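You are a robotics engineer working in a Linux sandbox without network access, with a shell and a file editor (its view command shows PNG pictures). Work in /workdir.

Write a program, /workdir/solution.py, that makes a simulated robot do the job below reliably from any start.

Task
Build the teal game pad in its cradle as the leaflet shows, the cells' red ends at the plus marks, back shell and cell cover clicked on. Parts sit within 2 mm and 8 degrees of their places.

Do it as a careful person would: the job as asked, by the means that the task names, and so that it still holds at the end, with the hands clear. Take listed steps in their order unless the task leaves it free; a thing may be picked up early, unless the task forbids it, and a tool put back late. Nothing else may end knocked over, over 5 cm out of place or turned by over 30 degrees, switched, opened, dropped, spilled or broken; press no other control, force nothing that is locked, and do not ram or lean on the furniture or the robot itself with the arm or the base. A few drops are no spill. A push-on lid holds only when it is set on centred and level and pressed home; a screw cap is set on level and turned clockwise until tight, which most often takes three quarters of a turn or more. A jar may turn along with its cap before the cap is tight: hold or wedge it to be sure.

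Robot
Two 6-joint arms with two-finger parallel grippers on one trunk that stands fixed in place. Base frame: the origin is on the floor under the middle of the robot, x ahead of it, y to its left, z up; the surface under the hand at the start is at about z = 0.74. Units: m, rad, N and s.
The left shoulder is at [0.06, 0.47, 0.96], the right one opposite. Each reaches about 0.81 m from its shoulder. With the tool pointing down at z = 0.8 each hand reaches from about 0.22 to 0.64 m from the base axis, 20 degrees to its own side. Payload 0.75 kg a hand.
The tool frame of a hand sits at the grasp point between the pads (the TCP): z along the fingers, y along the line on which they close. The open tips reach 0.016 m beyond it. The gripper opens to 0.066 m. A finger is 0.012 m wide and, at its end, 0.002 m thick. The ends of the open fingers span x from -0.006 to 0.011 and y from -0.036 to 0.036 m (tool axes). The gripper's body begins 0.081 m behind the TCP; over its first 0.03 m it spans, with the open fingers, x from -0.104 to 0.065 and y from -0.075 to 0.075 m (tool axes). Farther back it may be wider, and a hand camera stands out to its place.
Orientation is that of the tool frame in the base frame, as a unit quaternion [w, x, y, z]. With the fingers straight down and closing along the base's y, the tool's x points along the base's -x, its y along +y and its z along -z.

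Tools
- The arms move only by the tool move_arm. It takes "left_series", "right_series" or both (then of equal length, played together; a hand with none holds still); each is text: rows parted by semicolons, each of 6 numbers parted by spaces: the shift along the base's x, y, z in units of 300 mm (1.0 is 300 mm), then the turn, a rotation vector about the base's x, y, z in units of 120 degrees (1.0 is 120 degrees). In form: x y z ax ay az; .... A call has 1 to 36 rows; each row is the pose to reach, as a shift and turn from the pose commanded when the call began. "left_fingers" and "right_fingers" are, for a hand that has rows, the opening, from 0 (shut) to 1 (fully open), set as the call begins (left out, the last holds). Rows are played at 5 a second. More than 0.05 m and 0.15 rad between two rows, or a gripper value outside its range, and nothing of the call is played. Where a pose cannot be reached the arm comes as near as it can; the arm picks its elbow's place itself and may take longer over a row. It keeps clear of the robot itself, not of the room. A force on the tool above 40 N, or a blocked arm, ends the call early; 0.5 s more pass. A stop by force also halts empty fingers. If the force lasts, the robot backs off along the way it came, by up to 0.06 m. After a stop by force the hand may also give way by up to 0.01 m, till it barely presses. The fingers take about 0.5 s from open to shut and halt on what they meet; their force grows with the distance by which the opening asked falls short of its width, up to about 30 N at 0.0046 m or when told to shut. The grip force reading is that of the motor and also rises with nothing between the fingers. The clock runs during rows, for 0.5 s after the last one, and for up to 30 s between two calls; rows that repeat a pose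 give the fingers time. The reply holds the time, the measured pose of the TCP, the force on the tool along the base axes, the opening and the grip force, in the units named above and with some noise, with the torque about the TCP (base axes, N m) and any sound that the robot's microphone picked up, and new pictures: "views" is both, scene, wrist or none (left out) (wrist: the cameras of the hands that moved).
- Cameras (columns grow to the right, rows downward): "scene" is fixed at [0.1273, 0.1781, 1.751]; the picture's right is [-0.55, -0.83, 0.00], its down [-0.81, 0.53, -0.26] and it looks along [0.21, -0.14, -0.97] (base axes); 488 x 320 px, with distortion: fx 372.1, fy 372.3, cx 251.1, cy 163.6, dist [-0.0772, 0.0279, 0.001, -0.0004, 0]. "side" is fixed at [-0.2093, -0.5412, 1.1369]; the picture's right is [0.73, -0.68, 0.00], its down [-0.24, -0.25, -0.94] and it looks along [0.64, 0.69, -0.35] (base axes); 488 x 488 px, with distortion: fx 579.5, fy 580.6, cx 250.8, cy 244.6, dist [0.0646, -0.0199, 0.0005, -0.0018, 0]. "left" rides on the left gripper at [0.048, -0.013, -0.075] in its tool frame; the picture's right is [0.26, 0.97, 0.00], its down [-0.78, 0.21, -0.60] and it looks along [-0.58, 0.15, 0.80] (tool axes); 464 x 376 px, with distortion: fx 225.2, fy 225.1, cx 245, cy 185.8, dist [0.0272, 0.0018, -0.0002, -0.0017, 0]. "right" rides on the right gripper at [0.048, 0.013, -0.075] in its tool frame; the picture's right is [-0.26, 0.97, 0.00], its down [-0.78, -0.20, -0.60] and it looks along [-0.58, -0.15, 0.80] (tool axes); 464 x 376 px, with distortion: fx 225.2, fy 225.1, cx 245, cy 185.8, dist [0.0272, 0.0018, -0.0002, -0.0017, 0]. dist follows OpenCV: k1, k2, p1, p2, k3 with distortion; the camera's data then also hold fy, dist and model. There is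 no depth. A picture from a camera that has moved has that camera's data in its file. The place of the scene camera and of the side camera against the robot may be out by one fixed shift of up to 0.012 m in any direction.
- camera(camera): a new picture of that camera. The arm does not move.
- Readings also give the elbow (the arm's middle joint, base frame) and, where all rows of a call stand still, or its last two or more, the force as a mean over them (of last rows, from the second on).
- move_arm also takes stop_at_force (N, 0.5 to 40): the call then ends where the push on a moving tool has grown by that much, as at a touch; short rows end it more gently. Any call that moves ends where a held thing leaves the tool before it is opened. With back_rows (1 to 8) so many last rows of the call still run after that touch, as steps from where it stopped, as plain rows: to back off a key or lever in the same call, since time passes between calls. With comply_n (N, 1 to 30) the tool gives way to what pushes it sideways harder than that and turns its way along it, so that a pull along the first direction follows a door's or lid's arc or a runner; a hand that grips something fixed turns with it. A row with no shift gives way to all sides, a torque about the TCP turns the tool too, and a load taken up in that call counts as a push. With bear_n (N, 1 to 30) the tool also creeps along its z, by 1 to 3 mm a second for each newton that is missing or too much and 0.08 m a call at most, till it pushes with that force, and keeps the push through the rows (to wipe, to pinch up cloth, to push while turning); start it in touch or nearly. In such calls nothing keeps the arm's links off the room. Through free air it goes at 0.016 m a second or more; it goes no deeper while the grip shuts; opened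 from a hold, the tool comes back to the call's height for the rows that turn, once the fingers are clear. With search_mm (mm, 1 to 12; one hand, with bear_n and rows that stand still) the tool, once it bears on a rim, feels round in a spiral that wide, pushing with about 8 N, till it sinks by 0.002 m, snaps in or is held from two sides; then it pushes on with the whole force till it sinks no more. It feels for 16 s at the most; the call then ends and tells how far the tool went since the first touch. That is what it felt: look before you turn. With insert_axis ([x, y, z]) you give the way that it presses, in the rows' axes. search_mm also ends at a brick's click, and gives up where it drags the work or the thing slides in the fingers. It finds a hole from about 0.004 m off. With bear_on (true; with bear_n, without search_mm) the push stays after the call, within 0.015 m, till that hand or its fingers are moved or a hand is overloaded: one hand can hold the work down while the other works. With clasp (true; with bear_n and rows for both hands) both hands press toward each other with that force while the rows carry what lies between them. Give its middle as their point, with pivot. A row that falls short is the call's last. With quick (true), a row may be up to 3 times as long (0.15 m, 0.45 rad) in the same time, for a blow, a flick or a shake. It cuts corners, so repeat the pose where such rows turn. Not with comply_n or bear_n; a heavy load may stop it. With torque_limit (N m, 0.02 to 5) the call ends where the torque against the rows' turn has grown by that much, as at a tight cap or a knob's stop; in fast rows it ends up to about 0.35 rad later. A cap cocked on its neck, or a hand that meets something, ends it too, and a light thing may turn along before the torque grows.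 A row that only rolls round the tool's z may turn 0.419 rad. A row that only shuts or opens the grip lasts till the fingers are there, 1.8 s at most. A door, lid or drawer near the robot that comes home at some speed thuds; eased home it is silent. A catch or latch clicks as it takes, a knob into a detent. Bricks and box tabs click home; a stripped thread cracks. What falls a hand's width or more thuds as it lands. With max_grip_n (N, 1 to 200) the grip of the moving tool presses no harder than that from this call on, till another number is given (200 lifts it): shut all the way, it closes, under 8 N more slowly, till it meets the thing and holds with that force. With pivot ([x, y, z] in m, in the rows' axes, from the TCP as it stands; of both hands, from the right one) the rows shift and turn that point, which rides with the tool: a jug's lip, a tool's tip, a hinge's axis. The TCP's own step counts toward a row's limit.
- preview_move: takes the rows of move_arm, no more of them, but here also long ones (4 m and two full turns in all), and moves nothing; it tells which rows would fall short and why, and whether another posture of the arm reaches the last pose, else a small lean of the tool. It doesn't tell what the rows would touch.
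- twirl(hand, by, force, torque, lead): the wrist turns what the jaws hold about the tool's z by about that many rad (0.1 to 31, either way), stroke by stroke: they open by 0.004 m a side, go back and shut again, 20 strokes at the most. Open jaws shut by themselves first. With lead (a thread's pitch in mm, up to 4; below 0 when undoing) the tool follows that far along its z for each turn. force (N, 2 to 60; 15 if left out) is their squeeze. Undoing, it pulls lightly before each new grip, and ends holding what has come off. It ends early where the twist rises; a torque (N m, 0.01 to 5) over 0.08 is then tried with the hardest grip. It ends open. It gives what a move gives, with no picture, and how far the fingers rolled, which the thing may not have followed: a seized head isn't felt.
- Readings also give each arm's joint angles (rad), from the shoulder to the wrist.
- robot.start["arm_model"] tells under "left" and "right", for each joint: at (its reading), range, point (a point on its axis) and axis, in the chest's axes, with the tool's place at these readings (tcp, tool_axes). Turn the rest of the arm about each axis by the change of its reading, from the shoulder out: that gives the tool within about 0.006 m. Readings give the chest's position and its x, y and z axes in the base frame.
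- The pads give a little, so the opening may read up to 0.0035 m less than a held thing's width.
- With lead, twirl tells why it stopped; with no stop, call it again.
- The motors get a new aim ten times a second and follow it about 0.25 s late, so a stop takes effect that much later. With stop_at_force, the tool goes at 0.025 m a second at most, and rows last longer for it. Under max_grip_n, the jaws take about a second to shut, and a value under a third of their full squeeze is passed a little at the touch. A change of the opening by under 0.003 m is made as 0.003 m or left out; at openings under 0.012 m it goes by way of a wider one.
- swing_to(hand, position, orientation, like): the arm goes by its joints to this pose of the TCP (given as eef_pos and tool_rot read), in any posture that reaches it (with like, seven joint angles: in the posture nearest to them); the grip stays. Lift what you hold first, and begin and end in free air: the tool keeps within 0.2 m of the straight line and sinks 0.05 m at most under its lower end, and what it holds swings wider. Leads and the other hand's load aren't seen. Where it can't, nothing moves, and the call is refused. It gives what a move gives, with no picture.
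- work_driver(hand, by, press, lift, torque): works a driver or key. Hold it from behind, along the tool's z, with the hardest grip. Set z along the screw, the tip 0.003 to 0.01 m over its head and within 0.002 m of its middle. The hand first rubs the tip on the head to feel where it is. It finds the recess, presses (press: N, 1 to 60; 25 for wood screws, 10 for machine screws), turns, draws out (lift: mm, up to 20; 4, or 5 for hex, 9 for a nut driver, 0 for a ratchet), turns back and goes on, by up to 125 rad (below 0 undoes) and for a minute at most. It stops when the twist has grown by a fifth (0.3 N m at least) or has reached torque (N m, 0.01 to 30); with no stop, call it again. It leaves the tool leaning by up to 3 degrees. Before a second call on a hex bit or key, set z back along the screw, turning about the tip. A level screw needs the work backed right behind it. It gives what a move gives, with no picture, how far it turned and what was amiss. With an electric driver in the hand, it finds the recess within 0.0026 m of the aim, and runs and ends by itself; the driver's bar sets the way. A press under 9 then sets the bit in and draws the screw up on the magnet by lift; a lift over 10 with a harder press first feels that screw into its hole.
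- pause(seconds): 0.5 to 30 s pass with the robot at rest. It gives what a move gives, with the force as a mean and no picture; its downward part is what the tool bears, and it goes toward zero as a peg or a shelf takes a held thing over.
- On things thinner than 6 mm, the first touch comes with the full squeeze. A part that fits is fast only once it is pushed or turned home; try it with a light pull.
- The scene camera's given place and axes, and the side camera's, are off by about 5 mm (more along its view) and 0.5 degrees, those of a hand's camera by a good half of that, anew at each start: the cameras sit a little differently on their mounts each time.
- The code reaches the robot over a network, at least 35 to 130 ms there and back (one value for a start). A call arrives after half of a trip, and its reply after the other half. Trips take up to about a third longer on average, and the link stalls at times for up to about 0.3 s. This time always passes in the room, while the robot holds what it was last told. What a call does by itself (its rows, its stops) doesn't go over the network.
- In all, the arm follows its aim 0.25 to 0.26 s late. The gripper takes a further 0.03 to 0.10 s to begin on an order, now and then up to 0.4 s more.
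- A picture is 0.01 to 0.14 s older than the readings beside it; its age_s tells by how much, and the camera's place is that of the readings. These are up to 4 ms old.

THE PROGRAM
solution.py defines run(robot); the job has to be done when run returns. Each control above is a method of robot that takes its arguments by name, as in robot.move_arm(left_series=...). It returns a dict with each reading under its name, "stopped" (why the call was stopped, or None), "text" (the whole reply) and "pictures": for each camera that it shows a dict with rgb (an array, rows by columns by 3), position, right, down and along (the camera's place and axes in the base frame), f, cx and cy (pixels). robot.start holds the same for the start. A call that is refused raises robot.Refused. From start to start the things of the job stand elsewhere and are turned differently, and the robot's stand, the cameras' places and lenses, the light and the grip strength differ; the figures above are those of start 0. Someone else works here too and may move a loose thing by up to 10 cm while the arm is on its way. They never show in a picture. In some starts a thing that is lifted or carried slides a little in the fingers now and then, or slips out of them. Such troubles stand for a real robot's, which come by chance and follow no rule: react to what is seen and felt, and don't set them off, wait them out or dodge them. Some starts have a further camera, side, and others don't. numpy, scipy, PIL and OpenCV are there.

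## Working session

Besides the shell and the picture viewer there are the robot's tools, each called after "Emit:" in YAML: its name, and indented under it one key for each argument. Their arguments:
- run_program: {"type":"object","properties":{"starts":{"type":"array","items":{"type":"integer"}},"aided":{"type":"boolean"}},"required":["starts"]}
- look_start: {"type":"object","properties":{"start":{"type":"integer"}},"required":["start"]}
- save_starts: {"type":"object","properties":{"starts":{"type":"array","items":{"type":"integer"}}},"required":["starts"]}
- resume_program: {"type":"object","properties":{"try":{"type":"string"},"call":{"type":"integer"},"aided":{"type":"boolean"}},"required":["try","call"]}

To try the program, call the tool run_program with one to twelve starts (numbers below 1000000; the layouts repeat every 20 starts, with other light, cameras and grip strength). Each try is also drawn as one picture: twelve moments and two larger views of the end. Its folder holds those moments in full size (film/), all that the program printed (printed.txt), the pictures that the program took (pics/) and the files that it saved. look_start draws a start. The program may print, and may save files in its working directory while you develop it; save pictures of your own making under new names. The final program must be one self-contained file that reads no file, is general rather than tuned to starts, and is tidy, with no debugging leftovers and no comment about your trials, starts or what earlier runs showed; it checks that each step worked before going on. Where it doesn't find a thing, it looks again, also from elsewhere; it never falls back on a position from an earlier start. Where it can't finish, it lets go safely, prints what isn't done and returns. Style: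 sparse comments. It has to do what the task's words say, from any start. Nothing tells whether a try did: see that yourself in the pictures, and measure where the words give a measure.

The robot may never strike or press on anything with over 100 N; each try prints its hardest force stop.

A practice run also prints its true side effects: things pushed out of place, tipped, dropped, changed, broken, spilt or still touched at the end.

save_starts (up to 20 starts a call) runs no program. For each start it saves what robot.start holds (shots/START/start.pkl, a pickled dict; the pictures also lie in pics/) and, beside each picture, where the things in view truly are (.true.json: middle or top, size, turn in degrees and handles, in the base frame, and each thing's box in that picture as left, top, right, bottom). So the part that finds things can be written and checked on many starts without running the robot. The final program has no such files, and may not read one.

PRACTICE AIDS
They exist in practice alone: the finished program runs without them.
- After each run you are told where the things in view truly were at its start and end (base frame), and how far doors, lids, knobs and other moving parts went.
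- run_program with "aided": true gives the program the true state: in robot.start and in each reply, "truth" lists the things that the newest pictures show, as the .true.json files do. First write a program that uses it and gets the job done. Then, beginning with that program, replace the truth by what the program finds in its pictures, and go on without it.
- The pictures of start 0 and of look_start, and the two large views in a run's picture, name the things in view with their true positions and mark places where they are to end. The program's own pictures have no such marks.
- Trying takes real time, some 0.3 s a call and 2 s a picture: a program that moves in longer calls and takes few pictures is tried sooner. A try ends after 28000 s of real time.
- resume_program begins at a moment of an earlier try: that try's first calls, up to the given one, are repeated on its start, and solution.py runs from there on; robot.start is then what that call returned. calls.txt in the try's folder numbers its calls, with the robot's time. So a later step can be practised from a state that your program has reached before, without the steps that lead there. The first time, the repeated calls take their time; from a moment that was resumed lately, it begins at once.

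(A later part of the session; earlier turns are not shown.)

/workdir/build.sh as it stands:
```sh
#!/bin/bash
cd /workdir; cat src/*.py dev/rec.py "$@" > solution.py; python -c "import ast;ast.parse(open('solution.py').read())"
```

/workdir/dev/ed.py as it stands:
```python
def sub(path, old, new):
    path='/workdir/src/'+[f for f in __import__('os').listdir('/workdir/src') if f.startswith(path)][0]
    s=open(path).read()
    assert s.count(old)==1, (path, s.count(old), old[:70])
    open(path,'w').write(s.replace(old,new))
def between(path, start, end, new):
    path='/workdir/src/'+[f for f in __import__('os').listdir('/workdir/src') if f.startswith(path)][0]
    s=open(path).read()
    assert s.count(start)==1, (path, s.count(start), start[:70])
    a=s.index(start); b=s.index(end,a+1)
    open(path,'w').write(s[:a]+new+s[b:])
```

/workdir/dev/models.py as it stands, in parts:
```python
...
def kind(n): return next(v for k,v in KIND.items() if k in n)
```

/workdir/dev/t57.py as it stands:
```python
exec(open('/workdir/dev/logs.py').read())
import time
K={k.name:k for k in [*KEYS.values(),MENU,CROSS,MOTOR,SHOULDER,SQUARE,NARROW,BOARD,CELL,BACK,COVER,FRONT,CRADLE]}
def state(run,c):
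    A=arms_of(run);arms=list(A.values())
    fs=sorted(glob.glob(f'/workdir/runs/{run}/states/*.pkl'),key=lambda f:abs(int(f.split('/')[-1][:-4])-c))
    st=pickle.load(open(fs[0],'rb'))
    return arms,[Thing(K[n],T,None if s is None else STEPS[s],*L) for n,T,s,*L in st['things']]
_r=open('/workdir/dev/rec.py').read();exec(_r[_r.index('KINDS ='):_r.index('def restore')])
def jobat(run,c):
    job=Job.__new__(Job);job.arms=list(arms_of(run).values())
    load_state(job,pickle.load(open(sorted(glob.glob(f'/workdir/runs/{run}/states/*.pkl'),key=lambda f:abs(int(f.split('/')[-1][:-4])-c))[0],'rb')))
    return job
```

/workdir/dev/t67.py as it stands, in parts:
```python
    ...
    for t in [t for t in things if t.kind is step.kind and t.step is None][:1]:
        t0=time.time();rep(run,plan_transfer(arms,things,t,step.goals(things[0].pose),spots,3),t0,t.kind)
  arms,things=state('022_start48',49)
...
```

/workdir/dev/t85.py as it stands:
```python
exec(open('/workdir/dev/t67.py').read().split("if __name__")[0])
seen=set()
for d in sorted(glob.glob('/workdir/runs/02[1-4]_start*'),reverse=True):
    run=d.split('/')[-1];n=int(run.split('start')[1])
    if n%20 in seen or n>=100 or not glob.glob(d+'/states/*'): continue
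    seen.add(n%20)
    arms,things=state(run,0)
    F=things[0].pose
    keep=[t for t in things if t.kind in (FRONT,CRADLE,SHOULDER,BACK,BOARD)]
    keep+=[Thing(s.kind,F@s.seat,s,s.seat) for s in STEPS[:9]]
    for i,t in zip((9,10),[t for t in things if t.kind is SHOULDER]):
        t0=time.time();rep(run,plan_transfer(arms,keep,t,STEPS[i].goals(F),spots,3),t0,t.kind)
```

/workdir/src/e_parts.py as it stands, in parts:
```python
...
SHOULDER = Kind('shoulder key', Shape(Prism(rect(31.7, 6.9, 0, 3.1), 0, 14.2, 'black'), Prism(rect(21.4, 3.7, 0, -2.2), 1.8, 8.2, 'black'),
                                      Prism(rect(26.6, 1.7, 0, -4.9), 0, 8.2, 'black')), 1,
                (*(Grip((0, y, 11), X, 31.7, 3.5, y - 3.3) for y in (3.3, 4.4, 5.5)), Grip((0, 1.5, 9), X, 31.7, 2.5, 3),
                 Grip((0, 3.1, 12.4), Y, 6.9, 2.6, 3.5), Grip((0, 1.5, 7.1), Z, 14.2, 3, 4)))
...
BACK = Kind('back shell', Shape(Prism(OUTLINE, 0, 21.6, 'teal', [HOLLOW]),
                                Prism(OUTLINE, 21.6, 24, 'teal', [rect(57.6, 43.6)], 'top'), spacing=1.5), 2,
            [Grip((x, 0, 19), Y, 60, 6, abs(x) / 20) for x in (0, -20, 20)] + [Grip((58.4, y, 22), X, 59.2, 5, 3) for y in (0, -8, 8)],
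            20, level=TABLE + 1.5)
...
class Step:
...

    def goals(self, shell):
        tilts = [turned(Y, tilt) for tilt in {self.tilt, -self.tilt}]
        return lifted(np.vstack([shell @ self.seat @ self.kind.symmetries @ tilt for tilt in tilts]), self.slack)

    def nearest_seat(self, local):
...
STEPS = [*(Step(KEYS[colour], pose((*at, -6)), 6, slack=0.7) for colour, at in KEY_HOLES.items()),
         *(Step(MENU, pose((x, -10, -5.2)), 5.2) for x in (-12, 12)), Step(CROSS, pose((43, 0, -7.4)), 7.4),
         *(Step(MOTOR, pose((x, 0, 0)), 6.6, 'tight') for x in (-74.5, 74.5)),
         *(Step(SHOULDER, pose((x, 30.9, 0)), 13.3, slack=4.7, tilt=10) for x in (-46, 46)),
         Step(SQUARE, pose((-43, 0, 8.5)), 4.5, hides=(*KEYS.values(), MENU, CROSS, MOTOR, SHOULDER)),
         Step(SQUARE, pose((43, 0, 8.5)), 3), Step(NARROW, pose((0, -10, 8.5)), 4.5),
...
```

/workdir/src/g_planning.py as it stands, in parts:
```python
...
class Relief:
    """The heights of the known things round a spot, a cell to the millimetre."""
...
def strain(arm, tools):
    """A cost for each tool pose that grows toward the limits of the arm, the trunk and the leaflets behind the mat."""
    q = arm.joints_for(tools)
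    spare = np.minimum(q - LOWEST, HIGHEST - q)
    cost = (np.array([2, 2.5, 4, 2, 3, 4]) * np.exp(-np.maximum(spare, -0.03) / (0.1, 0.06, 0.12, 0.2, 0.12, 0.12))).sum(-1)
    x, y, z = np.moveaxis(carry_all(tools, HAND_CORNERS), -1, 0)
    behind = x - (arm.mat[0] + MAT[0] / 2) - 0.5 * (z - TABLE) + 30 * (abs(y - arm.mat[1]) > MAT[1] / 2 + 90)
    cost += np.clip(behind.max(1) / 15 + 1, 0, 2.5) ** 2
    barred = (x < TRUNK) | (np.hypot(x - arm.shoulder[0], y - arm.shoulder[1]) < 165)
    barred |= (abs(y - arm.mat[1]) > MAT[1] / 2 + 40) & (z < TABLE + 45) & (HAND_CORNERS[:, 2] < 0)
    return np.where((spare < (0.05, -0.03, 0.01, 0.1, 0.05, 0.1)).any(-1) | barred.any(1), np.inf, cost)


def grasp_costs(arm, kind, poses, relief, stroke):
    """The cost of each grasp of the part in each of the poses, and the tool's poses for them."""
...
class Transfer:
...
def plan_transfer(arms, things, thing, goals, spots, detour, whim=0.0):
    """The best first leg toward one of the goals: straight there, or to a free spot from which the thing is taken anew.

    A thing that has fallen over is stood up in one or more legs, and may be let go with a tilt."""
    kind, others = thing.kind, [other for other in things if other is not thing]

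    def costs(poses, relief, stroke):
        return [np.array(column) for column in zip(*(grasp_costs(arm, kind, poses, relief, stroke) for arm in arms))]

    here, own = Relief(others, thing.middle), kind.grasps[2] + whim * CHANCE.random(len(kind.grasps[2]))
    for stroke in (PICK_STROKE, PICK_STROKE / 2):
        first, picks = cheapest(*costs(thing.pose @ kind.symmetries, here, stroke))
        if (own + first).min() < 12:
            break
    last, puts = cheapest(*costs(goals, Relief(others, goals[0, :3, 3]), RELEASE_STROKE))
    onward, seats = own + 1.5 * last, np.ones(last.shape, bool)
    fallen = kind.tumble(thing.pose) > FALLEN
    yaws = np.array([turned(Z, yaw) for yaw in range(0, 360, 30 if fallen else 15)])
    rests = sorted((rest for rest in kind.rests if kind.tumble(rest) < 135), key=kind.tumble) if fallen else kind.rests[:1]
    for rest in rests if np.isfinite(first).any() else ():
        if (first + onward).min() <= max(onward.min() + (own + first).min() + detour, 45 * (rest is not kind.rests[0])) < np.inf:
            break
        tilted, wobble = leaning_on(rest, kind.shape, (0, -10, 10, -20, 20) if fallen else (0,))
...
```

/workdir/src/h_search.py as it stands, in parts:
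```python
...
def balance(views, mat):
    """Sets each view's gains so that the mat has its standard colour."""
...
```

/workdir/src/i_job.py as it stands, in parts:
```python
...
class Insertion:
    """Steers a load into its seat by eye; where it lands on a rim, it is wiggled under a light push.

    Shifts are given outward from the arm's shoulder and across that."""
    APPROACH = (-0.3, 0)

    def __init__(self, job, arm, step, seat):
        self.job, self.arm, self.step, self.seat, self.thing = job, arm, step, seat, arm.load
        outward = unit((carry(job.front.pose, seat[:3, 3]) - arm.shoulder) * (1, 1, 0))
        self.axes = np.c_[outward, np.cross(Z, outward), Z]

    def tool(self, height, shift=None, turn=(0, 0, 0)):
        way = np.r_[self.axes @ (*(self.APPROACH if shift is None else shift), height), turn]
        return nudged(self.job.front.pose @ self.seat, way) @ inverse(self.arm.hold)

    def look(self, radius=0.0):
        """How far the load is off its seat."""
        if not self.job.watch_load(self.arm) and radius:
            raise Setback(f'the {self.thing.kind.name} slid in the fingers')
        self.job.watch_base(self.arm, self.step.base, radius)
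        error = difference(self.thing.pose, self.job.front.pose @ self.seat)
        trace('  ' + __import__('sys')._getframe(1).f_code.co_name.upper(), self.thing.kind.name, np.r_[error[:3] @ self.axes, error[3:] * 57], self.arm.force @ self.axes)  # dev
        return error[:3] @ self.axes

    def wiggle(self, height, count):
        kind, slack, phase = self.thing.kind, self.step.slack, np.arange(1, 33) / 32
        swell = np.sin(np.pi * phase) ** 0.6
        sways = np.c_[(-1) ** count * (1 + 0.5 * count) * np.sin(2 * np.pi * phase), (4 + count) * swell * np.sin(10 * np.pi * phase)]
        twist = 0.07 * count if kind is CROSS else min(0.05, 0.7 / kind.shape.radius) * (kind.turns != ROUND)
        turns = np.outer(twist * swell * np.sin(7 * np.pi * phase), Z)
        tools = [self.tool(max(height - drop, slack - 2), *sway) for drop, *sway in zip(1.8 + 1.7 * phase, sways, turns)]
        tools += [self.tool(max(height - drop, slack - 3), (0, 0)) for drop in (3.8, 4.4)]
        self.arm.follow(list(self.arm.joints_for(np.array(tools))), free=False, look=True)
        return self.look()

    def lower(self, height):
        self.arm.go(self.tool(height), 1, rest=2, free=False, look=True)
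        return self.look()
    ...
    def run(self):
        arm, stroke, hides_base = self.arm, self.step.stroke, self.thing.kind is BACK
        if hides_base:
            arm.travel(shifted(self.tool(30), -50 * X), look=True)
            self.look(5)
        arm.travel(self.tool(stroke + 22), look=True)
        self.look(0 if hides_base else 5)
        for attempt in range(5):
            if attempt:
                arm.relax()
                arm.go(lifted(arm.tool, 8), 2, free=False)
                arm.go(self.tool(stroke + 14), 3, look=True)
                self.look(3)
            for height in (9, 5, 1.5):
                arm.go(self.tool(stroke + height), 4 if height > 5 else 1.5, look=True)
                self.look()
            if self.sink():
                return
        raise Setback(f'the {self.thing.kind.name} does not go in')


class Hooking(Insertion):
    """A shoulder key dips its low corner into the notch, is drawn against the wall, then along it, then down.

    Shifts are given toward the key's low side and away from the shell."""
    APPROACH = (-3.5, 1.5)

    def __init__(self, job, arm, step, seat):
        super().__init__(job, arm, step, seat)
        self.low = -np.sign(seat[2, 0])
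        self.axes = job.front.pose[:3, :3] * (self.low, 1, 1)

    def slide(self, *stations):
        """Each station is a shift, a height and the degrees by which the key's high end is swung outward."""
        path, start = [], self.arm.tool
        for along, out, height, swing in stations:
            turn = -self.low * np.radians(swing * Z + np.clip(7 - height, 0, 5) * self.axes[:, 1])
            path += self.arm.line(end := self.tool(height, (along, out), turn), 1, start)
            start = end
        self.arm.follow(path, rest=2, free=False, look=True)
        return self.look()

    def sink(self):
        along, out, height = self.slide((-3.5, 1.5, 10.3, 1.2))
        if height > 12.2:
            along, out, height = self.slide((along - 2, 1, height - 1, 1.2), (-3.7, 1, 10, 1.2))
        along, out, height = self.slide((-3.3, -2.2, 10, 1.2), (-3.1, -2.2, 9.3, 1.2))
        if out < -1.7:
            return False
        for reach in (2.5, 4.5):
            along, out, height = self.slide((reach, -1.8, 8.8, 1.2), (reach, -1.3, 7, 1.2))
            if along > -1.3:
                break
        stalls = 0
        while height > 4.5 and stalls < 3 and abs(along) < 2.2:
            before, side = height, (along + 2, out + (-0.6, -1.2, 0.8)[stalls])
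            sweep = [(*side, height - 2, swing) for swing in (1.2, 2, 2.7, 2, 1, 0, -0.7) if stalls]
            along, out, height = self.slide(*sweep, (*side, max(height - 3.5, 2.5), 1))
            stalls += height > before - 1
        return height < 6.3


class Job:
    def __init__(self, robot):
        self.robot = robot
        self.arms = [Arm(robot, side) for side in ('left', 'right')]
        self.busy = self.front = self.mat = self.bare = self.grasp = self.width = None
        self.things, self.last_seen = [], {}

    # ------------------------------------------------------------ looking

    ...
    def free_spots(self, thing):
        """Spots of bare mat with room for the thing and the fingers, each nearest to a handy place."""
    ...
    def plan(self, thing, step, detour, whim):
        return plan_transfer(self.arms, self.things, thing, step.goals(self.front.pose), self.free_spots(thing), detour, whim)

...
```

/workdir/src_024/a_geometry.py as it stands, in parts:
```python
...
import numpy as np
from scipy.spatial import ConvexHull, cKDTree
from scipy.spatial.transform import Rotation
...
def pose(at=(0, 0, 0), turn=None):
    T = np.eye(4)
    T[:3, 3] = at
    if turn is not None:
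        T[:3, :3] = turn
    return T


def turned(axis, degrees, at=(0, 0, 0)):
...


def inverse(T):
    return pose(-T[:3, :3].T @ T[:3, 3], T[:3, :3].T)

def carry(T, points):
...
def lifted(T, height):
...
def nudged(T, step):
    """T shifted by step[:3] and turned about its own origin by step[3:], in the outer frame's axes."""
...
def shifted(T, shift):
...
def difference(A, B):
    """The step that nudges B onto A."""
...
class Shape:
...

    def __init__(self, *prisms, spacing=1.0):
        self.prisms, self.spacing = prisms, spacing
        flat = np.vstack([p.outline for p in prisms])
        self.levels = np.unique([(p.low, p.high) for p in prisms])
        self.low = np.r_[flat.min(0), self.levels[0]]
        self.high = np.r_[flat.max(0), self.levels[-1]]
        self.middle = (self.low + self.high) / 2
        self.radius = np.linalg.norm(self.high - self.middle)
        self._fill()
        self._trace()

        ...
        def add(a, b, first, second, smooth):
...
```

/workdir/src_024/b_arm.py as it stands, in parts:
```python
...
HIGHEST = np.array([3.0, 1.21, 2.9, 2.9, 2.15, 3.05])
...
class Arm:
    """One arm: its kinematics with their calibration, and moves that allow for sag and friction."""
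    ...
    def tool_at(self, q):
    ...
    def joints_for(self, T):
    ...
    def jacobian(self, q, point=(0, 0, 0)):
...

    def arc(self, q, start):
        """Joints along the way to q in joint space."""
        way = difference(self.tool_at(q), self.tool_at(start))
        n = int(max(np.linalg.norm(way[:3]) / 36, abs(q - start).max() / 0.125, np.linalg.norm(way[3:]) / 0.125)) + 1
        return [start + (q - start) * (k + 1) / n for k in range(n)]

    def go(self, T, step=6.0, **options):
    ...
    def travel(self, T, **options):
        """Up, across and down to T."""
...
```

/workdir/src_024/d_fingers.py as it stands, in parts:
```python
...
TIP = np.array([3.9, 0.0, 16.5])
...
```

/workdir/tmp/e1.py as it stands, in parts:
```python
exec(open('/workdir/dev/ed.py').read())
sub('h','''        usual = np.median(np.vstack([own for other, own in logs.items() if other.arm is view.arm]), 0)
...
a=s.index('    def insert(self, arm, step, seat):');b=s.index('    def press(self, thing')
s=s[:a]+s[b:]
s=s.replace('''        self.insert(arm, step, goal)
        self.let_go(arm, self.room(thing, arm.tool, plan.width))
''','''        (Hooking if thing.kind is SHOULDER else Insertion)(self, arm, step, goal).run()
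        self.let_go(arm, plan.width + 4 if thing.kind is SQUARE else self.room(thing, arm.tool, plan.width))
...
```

```bash
cd /workdir && head -22 src/a_geometry.py && cat > tmp/e2.py <<'EOF'
exec(open('/workdir/dev/ed.py').read())
between('i','class Hooking(Insertion):','class Job:','''class Hooking(Insertion):
    """A shoulder key dips its low corner into the notch, is drawn against the wall, then along it, then down.

    Shifts are given toward the key's low side and away from the shell."""

    def __init__(self, job, arm, step, seat):
        super().__init__(job, arm, step, seat)
        self.axes = job.front.pose[:3, :3] * (arm.sign, 1, 1)
        self.at = np.array([-3.2, 1.5, step.stroke])

    def hover(self, height):
        inward = 0.25 * min(height, 12) + 0.3
        return self.tool(self.step.stroke + height, (inward - 3.2, 1.5 - inward), np.radians(-1.2 * self.arm.sign) * Z)

    def slide(self, *target, sway=0.0):
        phase = np.linspace(0, 1, 25 if sway else 3 + int(np.linalg.norm(target - self.at)))[1:]
        tools = []
        for (*shift, height), wave in zip(self.at + np.outer(phase, target - self.at), sway * np.sin(6 * np.pi * phase)):
            turn = np.radians((1.2 + 0.5 * wave) * Z + np.clip(8 - height, 0, 4) * self.axes[:, 1])
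            tools.append(self.tool(height, np.add(shift, wave), -self.arm.sign * turn))
        self.arm.follow(self.arm.creep(tools), rest=2, free=False, look=True)
        self.at = self.look()
        return self.at

    def sink(self):
        self.at = self.look()
        any(self.slide(-3.2, 1.5, height)[2] < 11.7 for height in (10.6, 9.4, 8.2))
        if self.at[2] > 13.3 or self.slide(-2.2, -2.3, 9.8)[1] < -1.9:
            return False
        if self.at[2] > 9.9 and not any(self.slide(-2.5, -1.3, height)[2] < 9.9 for height in (8.4, 7, 5.6)):
            return False
        if not any(self.slide(along, -1.4, 7.8)[0] > -1.2 for along in (1.5, 3)):
            return False
        sway = 0
        for _ in range(5):
            along, out, height = self.at
            if height < 4.6 or sway > 3 or max(abs(along), abs(out)) > 2.2:
                break
            sway += 1.5 * (self.slide(along + 0.4, out, max(height - 5, 2.5 - sway / 2), sway=sway)[2] > height - 1.5)
        return self.at[2] < 6.3 and abs(self.at[1]) < 2.2


''')
sub('i','''    APPROACH = (-0.3, 0)

    def __init__''','''
    def __init__''')
sub('i','''    def tool(self, height, shift=None, turn=(0, 0, 0)):
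        way = np.r_[self.axes @ (*(self.APPROACH if shift is None else shift), height), turn]
        return nudged(self.job.front.pose @ self.seat, way) @ inverse(self.arm.hold)
''','''    def tool(self, height, shift=(-0.3, 0), turn=(0, 0, 0)):
        return nudged(self.job.front.pose @ self.seat, np.r_[self.axes @ (*shift, height), turn]) @ inverse(self.arm.hold)

    def hover(self, height):
        return self.tool(self.step.stroke + height)
''')
sub('i','''        arm, stroke, hides_base = self.arm, self.step.stroke, self.thing.kind is BACK
        if hides_base:
            arm.travel(shifted(self.tool(30), -50 * X), look=True)
            self.look(5)
        arm.travel(self.tool(stroke + 22), look=True)
''','''        arm, hides_base = self.arm, self.thing.kind is BACK
        if hides_base:
            arm.travel(shifted(self.hover(27), -50 * X), look=True)
            self.look(5)
        arm.travel(self.hover(22), look=True)
''')
sub('i','arm.go(self.tool(stroke + 14), 3, look=True)','arm.go(self.hover(14), 3, look=True)')
sub('i','arm.go(self.tool(stroke + height), 4 if height > 5 else 1.5, look=True)','arm.go(self.hover(height), 4 if height > 5 else 1.5, look=True)')
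sub('b','''    def arc(self, q, start):''','''    def creep(self, tools):
        """Joints along a short way on which the wrist spares shoulder and elbow from turning back, which upsets the height."""
        path, weights = [self.q], np.array([1, 1, 0.5, 10, 10, 10])
        for T in tools:
            q = path[-1]
            way = difference(T @ pose(TIP), self.tool_at(q) @ pose(TIP))
            bounds = (-1, 0, -1, -1, -1, -1), (1, max(HIGHEST[1] - q[1], 1e-6), 0, 1, 1, 1)
            path.append(q + lsq_linear(weights[:, None] * self.jacobian(q + self.errors, TIP), weights * way, bounds, 'bvls').x)
        return path[1:]

    def arc(self, q, start):''')
sub('a','from scipy.spatial import','from scipy.optimize import lsq_linear\nfrom scipy.spatial import')
sub('e','''    def goals(self, shell):
        tilts = [turned(Y, tilt) for tilt in {self.tilt, -self.tilt}]
        return lifted(np.vstack([shell @ self.seat @ self.kind.symmetries @ tilt for tilt in tilts]), self.slack)
''','''    def goals(self, shell, arm):
        return lifted(shell @ self.seat @ self.kind.symmetries @ turned(Y, arm.sign * self.tilt), self.slack)
''')
sub('e','13.3, slack=4.7, tilt=10)','13.5, slack=4.7, tilt=10.5)')
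sub('g','''    def costs(poses, relief, stroke):
        return [np.array(column) for column in zip(*(grasp_costs(arm, kind, poses, relief, stroke) for arm in arms))]
''','''    def costs(poses, relief, stroke):
        each = zip(arms, np.broadcast_to(poses, (len(arms), *poses.shape[-3:])))
        return [np.array(column) for column in zip(*(grasp_costs(arm, kind, own, relief, stroke) for arm, own in each))]
''')
sub('g','Relief(others, goals[0, :3, 3])','Relief(others, goals[0, 0, :3, 3])')
sub('g','The best first leg toward one of the goals:',"The best first leg toward one of either arm's goals:")
sub('g','np.array([2, 2.5, 4, 2, 3, 4])','np.array([2, 2.5, 7, 2, 3, 4])')
sub('i','''        return plan_transfer(self.arms, self.things, thing, step.goals(self.front.pose), self.free_spots(thing), detour, whim)''',
'''        goals = np.array([step.goals(self.front.pose, arm) for arm in self.arms])
        return plan_transfer(self.arms, self.things, thing, goals, self.free_spots(thing), detour, whim)''')
EOF
python tmp/e2.py && ./build.sh && sed -i 's/STEPS\[i\].goals(F)/np.array([STEPS[i].goals(F,a) for a in arms])/' dev/t85.py && sed -i 's/step.goals(things\[0\].pose)/np.array([step.goals(things[0].pose,a) for a in arms])/' dev/t67.py && python dev/t85.py | grep -v relay
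cat > dev/t88.py <<'EOF'
exec(open('/workdir/dev/t57.py').read())
job=jobat('025_start533',207);t=[t for t in job.things if t.kind is SHOULDER and not t.step][0];step=STEPS[10]
p=job.plan(t,step,3,0);a=p.arm;a.load=t;a.hold=inverse(p.grasp)
goal=lifted(inverse(job.front.pose)@p.put@inverse(p.grasp),-step.slack)
H=Hooking(job,a,step,goal);a.q=a.joints_for(H.hover(1.5))
def follow(path,**k):
    a.q=path[-1];print('   q',a.q[1:3].round(4),len(path))
def look(radius=0):
    t.pose=a.tool@a.hold;e=difference(t.pose,job.front.pose@goal);print(e[:3]@H.axes,e[3:]@H.axes*57,'low z',carry(inverse(job.front.pose)@t.pose,np.array([[15.85,0,0],[-15.85,0,0]]))@(np.array([[a.sign,0,0],[0,1,0],[0,0,1]])).ravel().reshape(3,3));return e[:3]@H.axes
a.follow=follow;H.look=look
print(a.side,p.seats,p.cost,[a.joints_for(H.hover(h))[1:3].round(4).tolist() for h in (22,9,5,1.5)])
H.at=look()
for tg in ((-3.2,1.5,10.6),(-2.2,-.55,9.8),(0,-.5,7.8),(0,-.5,2.8)): H.slide(*tg)
EOF
python dev/t88.py
```

```text
"""Builds the teal game pad in its cradle. Lengths are in mm, poses are 4x4 matrices."""
import contextlib
import itertools
from dataclasses import dataclass
from functools import cached_property

import cv2
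import numpy as np
from scipy.spatial import ConvexHull, cKDTree
from scipy.spatial.transform import Rotation

X, Y, Z = np.eye(3)
TABLE = 740.0


# ---------------------------------------------------------------- geometry

def unit(v):
    v = np.asarray(v, float)
    return v / np.maximum(np.linalg.norm(v, axis=-1, keepdims=True), 1e-12)


024_start73 shoulder key left inf seat 31.7 [0.  3.3 7.5] lean 0 11 tumble 0 11 q [1.34 0.2 ] t 0.1
024_start59 shoulder key right 11.1 seat 6.9 [-0.1  3.1 12.2] lean 18 28 tumble 0 10 q [1.05 0.86] t 0.1
024_start59 shoulder key right 4.2 seat 31.7 [0.  3.3 9.6] lean 0 10 tumble 0 10 q [0.96 0.96] t 0.1
024_start58 shoulder key right 4.9 seat 31.7 [ 0.   3.3 10.7] lean 6 12 tumble 1 10 q [1.01 0.86] t 0.1
024_start57 shoulder key left 3.3 seat 31.7 [0.  3.2 9.6] lean 7 12 tumble 1 10 q [0.84 1.22] t 0.1
024_start57 shoulder key left 4.3 seat 31.7 [0.  3.3 9.6] lean 1 10 tumble 1 10 q [0.99 0.91] t 0.1
024_start56 shoulder key right 7.6 seat 31.7 [ 0.   3.4 10.7] lean 12 16 tumble 1 10 q [1.09 0.71] t 0.1
024_start55 shoulder key left 4.6 seat 31.7 [ 0.   3.3 10.7] lean 6 12 tumble 0 10 q [0.64 1.58] t 0.1
022_start54 shoulder key right 13.3 seat 31.7 [ 0.   5.7 10.7] lean 30 32 tumble 1 11 q [1.12 0.73] t 0.1
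022_start50 shoulder key left 5.1 seat 31.7 [ 0.   3.3 10.7] lean 7 12 tumble 1 11 q [1.03 0.81] t 0.1
022_start49 shoulder key left 3.4 seat 31.7 [0.  3.2 9.6] lean 6 12 tumble 1 10 q [0.79 1.31] t 0.1
022_start48 shoulder key right 4.5 seat 31.7 [ 0.   3.3 10.7] lean 6 12 tumble 0 10 q [0.97 0.93] t 0.1
022_start48 shoulder key right 3.5 seat 31.7 [0.  3.2 9.6] lean 6 12 tumble 0 10 q [0.88 1.13] t 0.1
022_start47 shoulder key right 4.7 seat 31.7 [ 0.   3.3 10.7] lean 6 12 tumble 0 10 q [1.   0.88] t 0.1
021_start45 shoulder key right 4.6 seat 31.7 [ 0.   3.3 10.7] lean 6 12 tumble 2 10 q [0.97 0.93] t 0.1
021_start44 shoulder key right 5.3 seat 31.7 [ 0.   3.3 10.7] lean 6 12 tumble 0 11 q [0.97 0.94] t 0.1
021_start43 shoulder key right 9.0 seat 31.7 [ 0.   3.4 10.7] lean 13 16 tumble 1 10 q [1.11 0.68] t 0.1
021_start43 shoulder key right 4.4 seat 31.7 [0.  3.3 9.6] lean 0 10 tumble 0 10 q [0.99 0.91] t 0.1
right True 13.047866336552406 [[1.0782, 0.7088], [1.1043, 0.7008], [1.1201, 0.6828], [1.1343, 0.6662]]
[-2.53  0.82 15.  ] [-0.01 -0.01 -1.19] low z [[59.11 31.44 12.11]
 [27.95 32.1  17.88]]
   q [1.15 0.65] 6
[-3.2  1.5 10.6] [-0.01 -0.01 -1.19] low z [[58.44 32.12  7.71]
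 [27.28 32.77 13.48]]
   q [1.15 0.65] 4
[-2.15 -0.61  9.82] [-0.41 -0.49 -1.42] low z [[59.51 29.93  7.07]
 [28.3  30.75 12.57]]
   q [1.15 0.65] 4
[ 0.07 -0.59  7.85] [-0.66 -0.86 -1.48] low z [[61.75 29.91  5.2 ]
 [30.51 30.79 10.5 ]]
   q [1.21 0.56] 7
[ 0.  -0.5  2.8] [-0.01 -3.99 -1.19] low z [[61.8  30.12  1.01]
 [30.31 30.77  4.59]]
```

```bash
cd /workdir && cat > tmp/e3.py <<'EOF'
exec(open('/workdir/dev/ed.py').read())
sub('i','''        self.at = np.array([-3.2, 1.5, step.stroke])
''','')
sub('i','''        self.at = self.look()
        return self.at

    def sink(self):
        self.at = self.look()
''','''        return self.look()

    def sink(self):
''')
sub('i','np.clip(8 - height, 0, 4)','np.clip(8 - height, 0, 3)')
sub('i','''        return error[:3] @ self.axes

    def wiggle''','''        self.at = error[:3] @ self.axes
        return self.at

    def wiggle''')
sub('i','''        self.axes = np.c_[outward, np.cross(Z, outward), Z]

    def tool''','''        self.axes, self.at = np.c_[outward, np.cross(Z, outward), Z], None

    def tool''')
EOF
python tmp/e3.py && ./build.sh
```

```text
(no output)
```

Emit:
run_program:
  starts: [533,530,514,519,536,503]

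```text
start 533: the program ran to its end; ended at 483 s after 157 calls; force stops 0; side effects: none; picture: runs/026_start533/film.png
truly, at the start (base frame, m): orange round key middle [0.404, -0.118, 0.747], turned 122.0 degrees; purple round key middle [0.611, -0.078, 0.747], turned 178.0 degrees; white round key middle [0.348, -0.151, 0.747], turned -23.0 degrees; pink round key middle [0.615, -0.156, 0.747], turned -41.0 degrees; cross key middle [0.617, -0.285, 0.749], turned 21.0 degrees; menu key middle [0.492, -0.275, 0.747], turned -116.0 degrees; menu key middle [0.482, -0.159, 0.747], turned -131.0 degrees; shoulder key middle [0.452, -0.293, 0.747], turned 94.0 degrees; rumble motor middle [0.362, 0.012, 0.752], turned 117.0 degrees; shoulder key middle [0.402, -0.058, 0.747], turned 122.0 degrees; rumble motor middle [0.358, -0.219, 0.752], turned -117.0 degrees; square contact pad middle [0.459, 0.327, 0.756], turned -87.0 degrees; square contact pad middle [0.461, 0.261, 0.756], turned -87.0 degrees; narrow contact pad middle [0.464, 0.209, 0.756], turned 3.0 degrees; circuit board middle [0.432, -0.021, 0.755], turned -107.0 degrees; pad cell middle [0.374, 0.114, 0.747], turned -64.0 degrees
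truly, at the end (base frame, m): orange round key middle [0.404, -0.118, 0.747], turned 122.0 degrees; purple round key middle [0.611, -0.078, 0.747], turned 178.0 degrees; white round key middle [0.348, -0.151, 0.747], turned -23.0 degrees; pink round key middle [0.615, -0.156, 0.747], turned -41.0 degrees; cross key middle [0.617, -0.285, 0.749], turned 21.0 degrees; menu key middle [0.492, -0.275, 0.747], turned -116.0 degrees; menu key middle [0.482, -0.159, 0.747], turned -131.0 degrees; shoulder key middle [0.557, 0.091, 0.764], turned -90.0 degrees; rumble motor middle [0.362, 0.012, 0.752], turned 117.0 degrees; shoulder key middle [0.557, 0.0, 0.764], turned -90.0 degrees; rumble motor middle [0.358, -0.219, 0.752], turned -117.0 degrees; square contact pad middle [0.459, 0.327, 0.756], turned -87.0 degrees; square contact pad middle [0.461, 0.261, 0.756], turned -87.0 degrees; narrow contact pad middle [0.464, 0.209, 0.756], turned 3.0 degrees; circuit board middle [0.634, 0.287, 0.746], turned -75.0 degrees; pad cell middle [0.374, 0.114, 0.747], turned -64.0 degrees
shoulder key: the shoulder key cannot be reached
The game pad is built.
real 515 cpu 87 sim 481.6 MB 683

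start 530: the program ran to its end; ended at 606 s after 195 calls; force stops 0; side effects: none; picture: runs/026_start530/film.png
truly, at the start (base frame, m): orange round key middle [0.597, -0.234, 0.747], turned 0.0 degrees; purple round key middle [0.565, -0.097, 0.747], turned 70.0 degrees; white round key middle [0.448, -0.162, 0.747], turned -110.0 degrees; pink round key middle [0.428, -0.302, 0.747], turned -114.0 degrees; cross key middle [0.49, -0.22, 0.749], turned 105.0 degrees; menu key middle [0.486, -0.282, 0.747], turned 132.0 degrees; menu key middle [0.55, -0.182, 0.747], turned 45.0 degrees; shoulder key middle [0.491, -0.126, 0.747], turned -176.0 degrees; rumble motor middle [0.624, -0.109, 0.752], turned -151.0 degrees; shoulder key middle [0.352, 0.06, 0.747], turned 66.0 degrees; rumble motor middle [0.452, 0.046, 0.752], turned -101.0 degrees; square contact pad middle [0.585, 0.313, 0.756], turned -88.0 degrees; square contact pad middle [0.587, 0.247, 0.756], turned -88.0 degrees; narrow contact pad middle [0.589, 0.195, 0.756], turned 2.0 degrees; circuit board middle [0.693, 0.26, 0.756], turned -88.0 degrees; pad cell middle [0.403, 0.153, 0.747], turned -29.0 degrees
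truly, at the end (base frame, m): orange round key middle [0.597, -0.234, 0.747], turned 0.0 degrees; purple round key middle [0.565, -0.097, 0.747], turned 70.0 degrees; white round key middle [0.448, -0.162, 0.747], turned -110.0 degrees; pink round key middle [0.428, -0.302, 0.747], turned -114.0 degrees; cross key middle [0.49, -0.22, 0.749], turned 105.0 degrees; menu key middle [0.486, -0.282, 0.747], turned 132.0 degrees; menu key middle [0.55, -0.182, 0.747], turned 45.0 degrees; shoulder key middle [0.557, 0.002, 0.754], turned -84.0 degrees; rumble motor middle [0.624, -0.109, 0.752], turned -151.0 degrees; shoulder key middle [0.5, 0.082, 0.758], turned -64.0 degrees; rumble motor middle [0.451, 0.046, 0.752], turned -101.0 degrees; square contact pad middle [0.585, 0.313, 0.756], turned -88.0 degrees; square contact pad middle [0.587, 0.247, 0.756], turned -88.0 degrees; narrow contact pad middle [0.589, 0.195, 0.756], turned 2.0 degrees; circuit board middle [0.693, 0.26, 0.756], turned -88.0 degrees; pad cell middle [0.403, 0.153, 0.747], turned -29.0 degrees
shoulder key: the shoulder key is not where it was
shoulder key: the shoulder key does not go in
shoulder key: the shoulder key does not sit right
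shoulder key: the shoulder key cannot be reached
shoulder key: the shoulder key cannot be reached
shoulder key: the shoulder key cannot be reached
Not done: shoulder key
real 628 cpu 108 sim 604.7 MB 624

start 514: the program ran to its end; ended at 408 s after 126 calls; force stops 0; side effects: none; picture: runs/026_start514/film.png
truly, at the start (base frame, m): orange round key middle [0.492, -0.125, 0.747], turned -23.0 degrees; purple round key middle [0.339, -0.126, 0.747], turned 25.0 degrees; white round key middle [0.424, -0.211, 0.747], turned -45.0 degrees; pink round key middle [0.408, -0.295, 0.747], turned -7.0 degrees; cross key middle [0.604, -0.277, 0.749], turned -133.0 degrees; menu key middle [0.347, 0.085, 0.747], turned 119.0 degrees; menu key middle [0.536, -0.121, 0.747], turned -68.0 degrees; shoulder key middle [0.606, -0.121, 0.747], turned -6.0 degrees; rumble motor middle [0.406, 0.015, 0.752], turned 179.0 degrees; shoulder key middle [0.465, -0.215, 0.747], turned 58.0 degrees; rumble motor middle [0.664, -0.126, 0.752], turned 65.0 degrees; square contact pad middle [0.559, 0.323, 0.756], turned -94.0 degrees; square contact pad middle [0.554, 0.257, 0.756], turned -94.0 degrees; narrow contact pad middle [0.551, 0.205, 0.756], turned -4.0 degrees; circuit board middle [0.645, 0.252, 0.758], turned 47.0 degrees; pad cell middle [0.423, 0.086, 0.747], turned 40.0 degrees
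truly, at the end (base frame, m): orange round key middle [0.492, -0.125, 0.747], turned -23.0 degrees; purple round key middle [0.339, -0.126, 0.747], turned 25.0 degrees; white round key middle [0.424, -0.211, 0.747], turned -45.0 degrees; pink round key middle [0.408, -0.295, 0.747], turned -7.0 degrees; cross key middle [0.604, -0.277, 0.749], turned -133.0 degrees; menu key middle [0.347, 0.085, 0.747], turned 119.0 degrees; menu key middle [0.536, -0.121, 0.747], turned -68.0 degrees; shoulder key middle [0.556, -0.002, 0.764], turned -90.0 degrees; rumble motor middle [0.406, 0.015, 0.752], turned 179.0 degrees; shoulder key middle [0.557, 0.09, 0.764], turned -90.0 degrees; rumble motor middle [0.664, -0.126, 0.752], turned 65.0 degrees; square contact pad middle [0.559, 0.323, 0.756], turned -94.0 degrees; square contact pad middle [0.554, 0.257, 0.756], turned -94.0 degrees; narrow contact pad middle [0.551, 0.205, 0.756], turned -4.0 degrees; circuit board middle [0.645, 0.252, 0.758], turned 47.0 degrees; pad cell middle [0.423, 0.086, 0.747], turned 40.0 degrees
The game pad is built.
real 470 cpu 78 sim 406.1 MB 681

start 519: the program ran to its end; ended at 302 s after 101 calls; force stops 0; side effects: none; picture: runs/026_start519/film.png
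truly, at the start (base frame, m): orange round key middle [0.321, -0.185, 0.747], turned -70.0 degrees; purple round key middle [0.488, -0.266, 0.747], turned 164.0 degrees; white round key middle [0.409, -0.249, 0.747], turned 14.0 degrees; pink round key middle [0.409, -0.204, 0.747], turned -134.0 degrees; cross key middle [0.496, -0.425, 0.749], turned 163.0 degrees; menu key middle [0.392, -0.172, 0.747], turned -3.0 degrees; menu key middle [0.283, -0.149, 0.747], turned 103.0 degrees; shoulder key middle [0.644, -0.235, 0.747], turned -130.0 degrees; rumble motor middle [0.509, -0.215, 0.752], turned -151.0 degrees; shoulder key middle [0.404, -0.357, 0.747], turned -103.0 degrees; rumble motor middle [0.554, -0.245, 0.752], turned 9.0 degrees; square contact pad middle [0.513, 0.209, 0.756], turned -95.0 degrees; square contact pad middle [0.508, 0.143, 0.756], turned -95.0 degrees; narrow contact pad middle [0.504, 0.091, 0.756], turned -5.0 degrees; circuit board middle [0.366, 0.018, 0.757], turned 99.0 degrees; pad cell middle [0.371, -0.017, 0.747], turned -113.0 degrees
truly, at the end (base frame, m): orange round key middle [0.321, -0.185, 0.747], turned -70.0 degrees; purple round key middle [0.488, -0.266, 0.747], turned 164.0 degrees; white round key middle [0.409, -0.249, 0.747], turned 14.0 degrees; pink round key middle [0.409, -0.204, 0.747], turned -134.0 degrees; cross key middle [0.496, -0.425, 0.749], turned 163.0 degrees; menu key middle [0.392, -0.172, 0.747], turned -3.0 degrees; menu key middle [0.283, -0.149, 0.747], turned 103.0 degrees; shoulder key middle [0.507, -0.101, 0.764], turned -90.0 degrees; rumble motor middle [0.509, -0.215, 0.752], turned -151.0 degrees; shoulder key middle [0.507, -0.009, 0.764], turned -90.0 degrees;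 rumble motor middle [0.554, -0.245, 0.752], turned 9.0 degrees; square contact pad middle [0.513, 0.209, 0.756], turned -95.0 degrees; square contact pad middle [0.508, 0.143, 0.756], turned -95.0 degrees; narrow contact pad middle [0.504, 0.091, 0.756], turned -5.0 degrees; circuit board middle [0.296, 0.013, 0.746], turned 94.0 degrees; pad cell middle [0.345, -0.006, 0.747], turned -113.0 degrees
The game pad is built.
real 355 cpu 61 sim 300.2 MB 339

start 536: the program ran to its end; ended at 353 s after 114 calls; force stops 0; side effects: none; picture: runs/026_start536/film.png
truly, at the start (base frame, m): orange round key middle [0.324, -0.252, 0.747], turned 95.0 degrees; purple round key middle [0.386, 0.051, 0.747], turned -14.0 degrees; white round key middle [0.464, -0.152, 0.747], turned -49.0 degrees; pink round key middle [0.422, -0.11, 0.747], turned 128.0 degrees; cross key middle [0.377, -0.251, 0.749], turned -92.0 degrees; menu key middle [0.539, -0.239, 0.747], turned 145.0 degrees; menu key middle [0.341, -0.092, 0.747], turned 30.0 degrees; shoulder key middle [0.476, -0.09, 0.747], turned -104.0 degrees; rumble motor middle [0.461, -0.192, 0.752], turned 70.0 degrees; shoulder key middle [0.578, -0.113, 0.747], turned -129.0 degrees; rumble motor middle [0.616, -0.174, 0.752], turned -99.0 degrees; square contact pad middle [0.47, 0.32, 0.756], turned -84.0 degrees; square contact pad middle [0.477, 0.254, 0.756], turned -84.0 degrees; narrow contact pad middle [0.483, 0.202, 0.756], turned 6.0 degrees; circuit board middle [0.638, 0.254, 0.75], turned -20.0 degrees; pad cell middle [0.328, 0.073, 0.747], turned -58.0 degrees
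truly, at the end (base frame, m): orange round key middle [0.324, -0.252, 0.747], turned 95.0 degrees; purple round key middle [0.386, 0.051, 0.747], turned -14.0 degrees; white round key middle [0.464, -0.152, 0.747], turned -49.0 degrees; pink round key middle [0.422, -0.11, 0.747], turned 128.0 degrees; cross key middle [0.377, -0.251, 0.749], turned -92.0 degrees; menu key middle [0.539, -0.239, 0.747], turned 145.0 degrees; menu key middle [0.341, -0.092, 0.747], turned 30.0 degrees; shoulder key middle [0.507, 0.091, 0.764], turned -90.0 degrees; rumble motor middle [0.461, -0.192, 0.752], turned 70.0 degrees; shoulder key middle [0.507, -0.001, 0.764], turned -90.0 degrees; rumble motor middle [0.616, -0.174, 0.752], turned -99.0 degrees; square contact pad middle [0.47, 0.32, 0.756], turned -84.0 degrees; square contact pad middle [0.477, 0.254, 0.756], turned -84.0 degrees; narrow contact pad middle [0.483, 0.202, 0.756], turned 6.0 degrees; circuit board middle [0.638, 0.254, 0.75], turned -20.0 degrees; pad cell middle [0.328, 0.073, 0.747], turned -58.0 degrees
The game pad is built.
real 424 cpu 79 sim 352.0 MB 646

start 503: the program ran to its end; ended at 346 s after 108 calls; force stops 0; side effects: none; picture: runs/026_start503/film.png
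truly, at the start (base frame, m): orange round key middle [0.307, -0.041, 0.747], turned 54.0 degrees; purple round key middle [0.563, -0.391, 0.747], turned -120.0 degrees; white round key middle [0.441, -0.432, 0.747], turned 93.0 degrees; pink round key middle [0.335, -0.422, 0.747], turned 143.0 degrees; cross key middle [0.634, -0.31, 0.749], turned 19.0 degrees; menu key middle [0.368, -0.15, 0.747], turned 139.0 degrees; menu key middle [0.497, -0.224, 0.747], turned 158.0 degrees; shoulder key middle [0.295, -0.31, 0.747], turned -25.0 degrees; rumble motor middle [0.468, -0.293, 0.752], turned -35.0 degrees; shoulder key middle [0.56, -0.22, 0.747], turned -50.0 degrees; rumble motor middle [0.402, -0.314, 0.752], turned -65.0 degrees; square contact pad middle [0.475, 0.206, 0.756], turned -77.0 degrees; square contact pad middle [0.49, 0.142, 0.756], turned -77.0 degrees; narrow contact pad middle [0.502, 0.092, 0.756], turned 13.0 degrees; circuit board middle [0.571, 0.25, 0.757], turned -113.0 degrees; pad cell middle [0.358, 0.039, 0.747], turned 22.0 degrees
truly, at the end (base frame, m): orange round key middle [0.307, -0.041, 0.747], turned 54.0 degrees; purple round key middle [0.563, -0.391, 0.747], turned -120.0 degrees; white round key middle [0.441, -0.432, 0.747], turned 93.0 degrees; pink round key middle [0.335, -0.422, 0.747], turned 143.0 degrees; cross key middle [0.634, -0.31, 0.749], turned 19.0 degrees; menu key middle [0.368, -0.15, 0.747], turned 139.0 degrees; menu key middle [0.497, -0.224, 0.747], turned 158.0 degrees; shoulder key middle [0.507, -0.101, 0.764], turned -90.0 degrees; rumble motor middle [0.468, -0.293, 0.752], turned -35.0 degrees; shoulder key middle [0.507, -0.009, 0.764], turned -90.0 degrees; rumble motor middle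 [0.402, -0.314, 0.752], turned -65.0 degrees; square contact pad middle [0.475, 0.206, 0.756], turned -77.0 degrees; square contact pad middle [0.49, 0.142, 0.756], turned -77.0 degrees; narrow contact pad middle [0.502, 0.092, 0.756], turned 13.0 degrees; circuit board middle [0.571, 0.25, 0.757], turned -113.0 degrees; pad cell middle [0.358, 0.039, 0.747], turned 22.0 degrees
The game pad is built.
real 396 cpu 61 sim 344.5 MB 341
```

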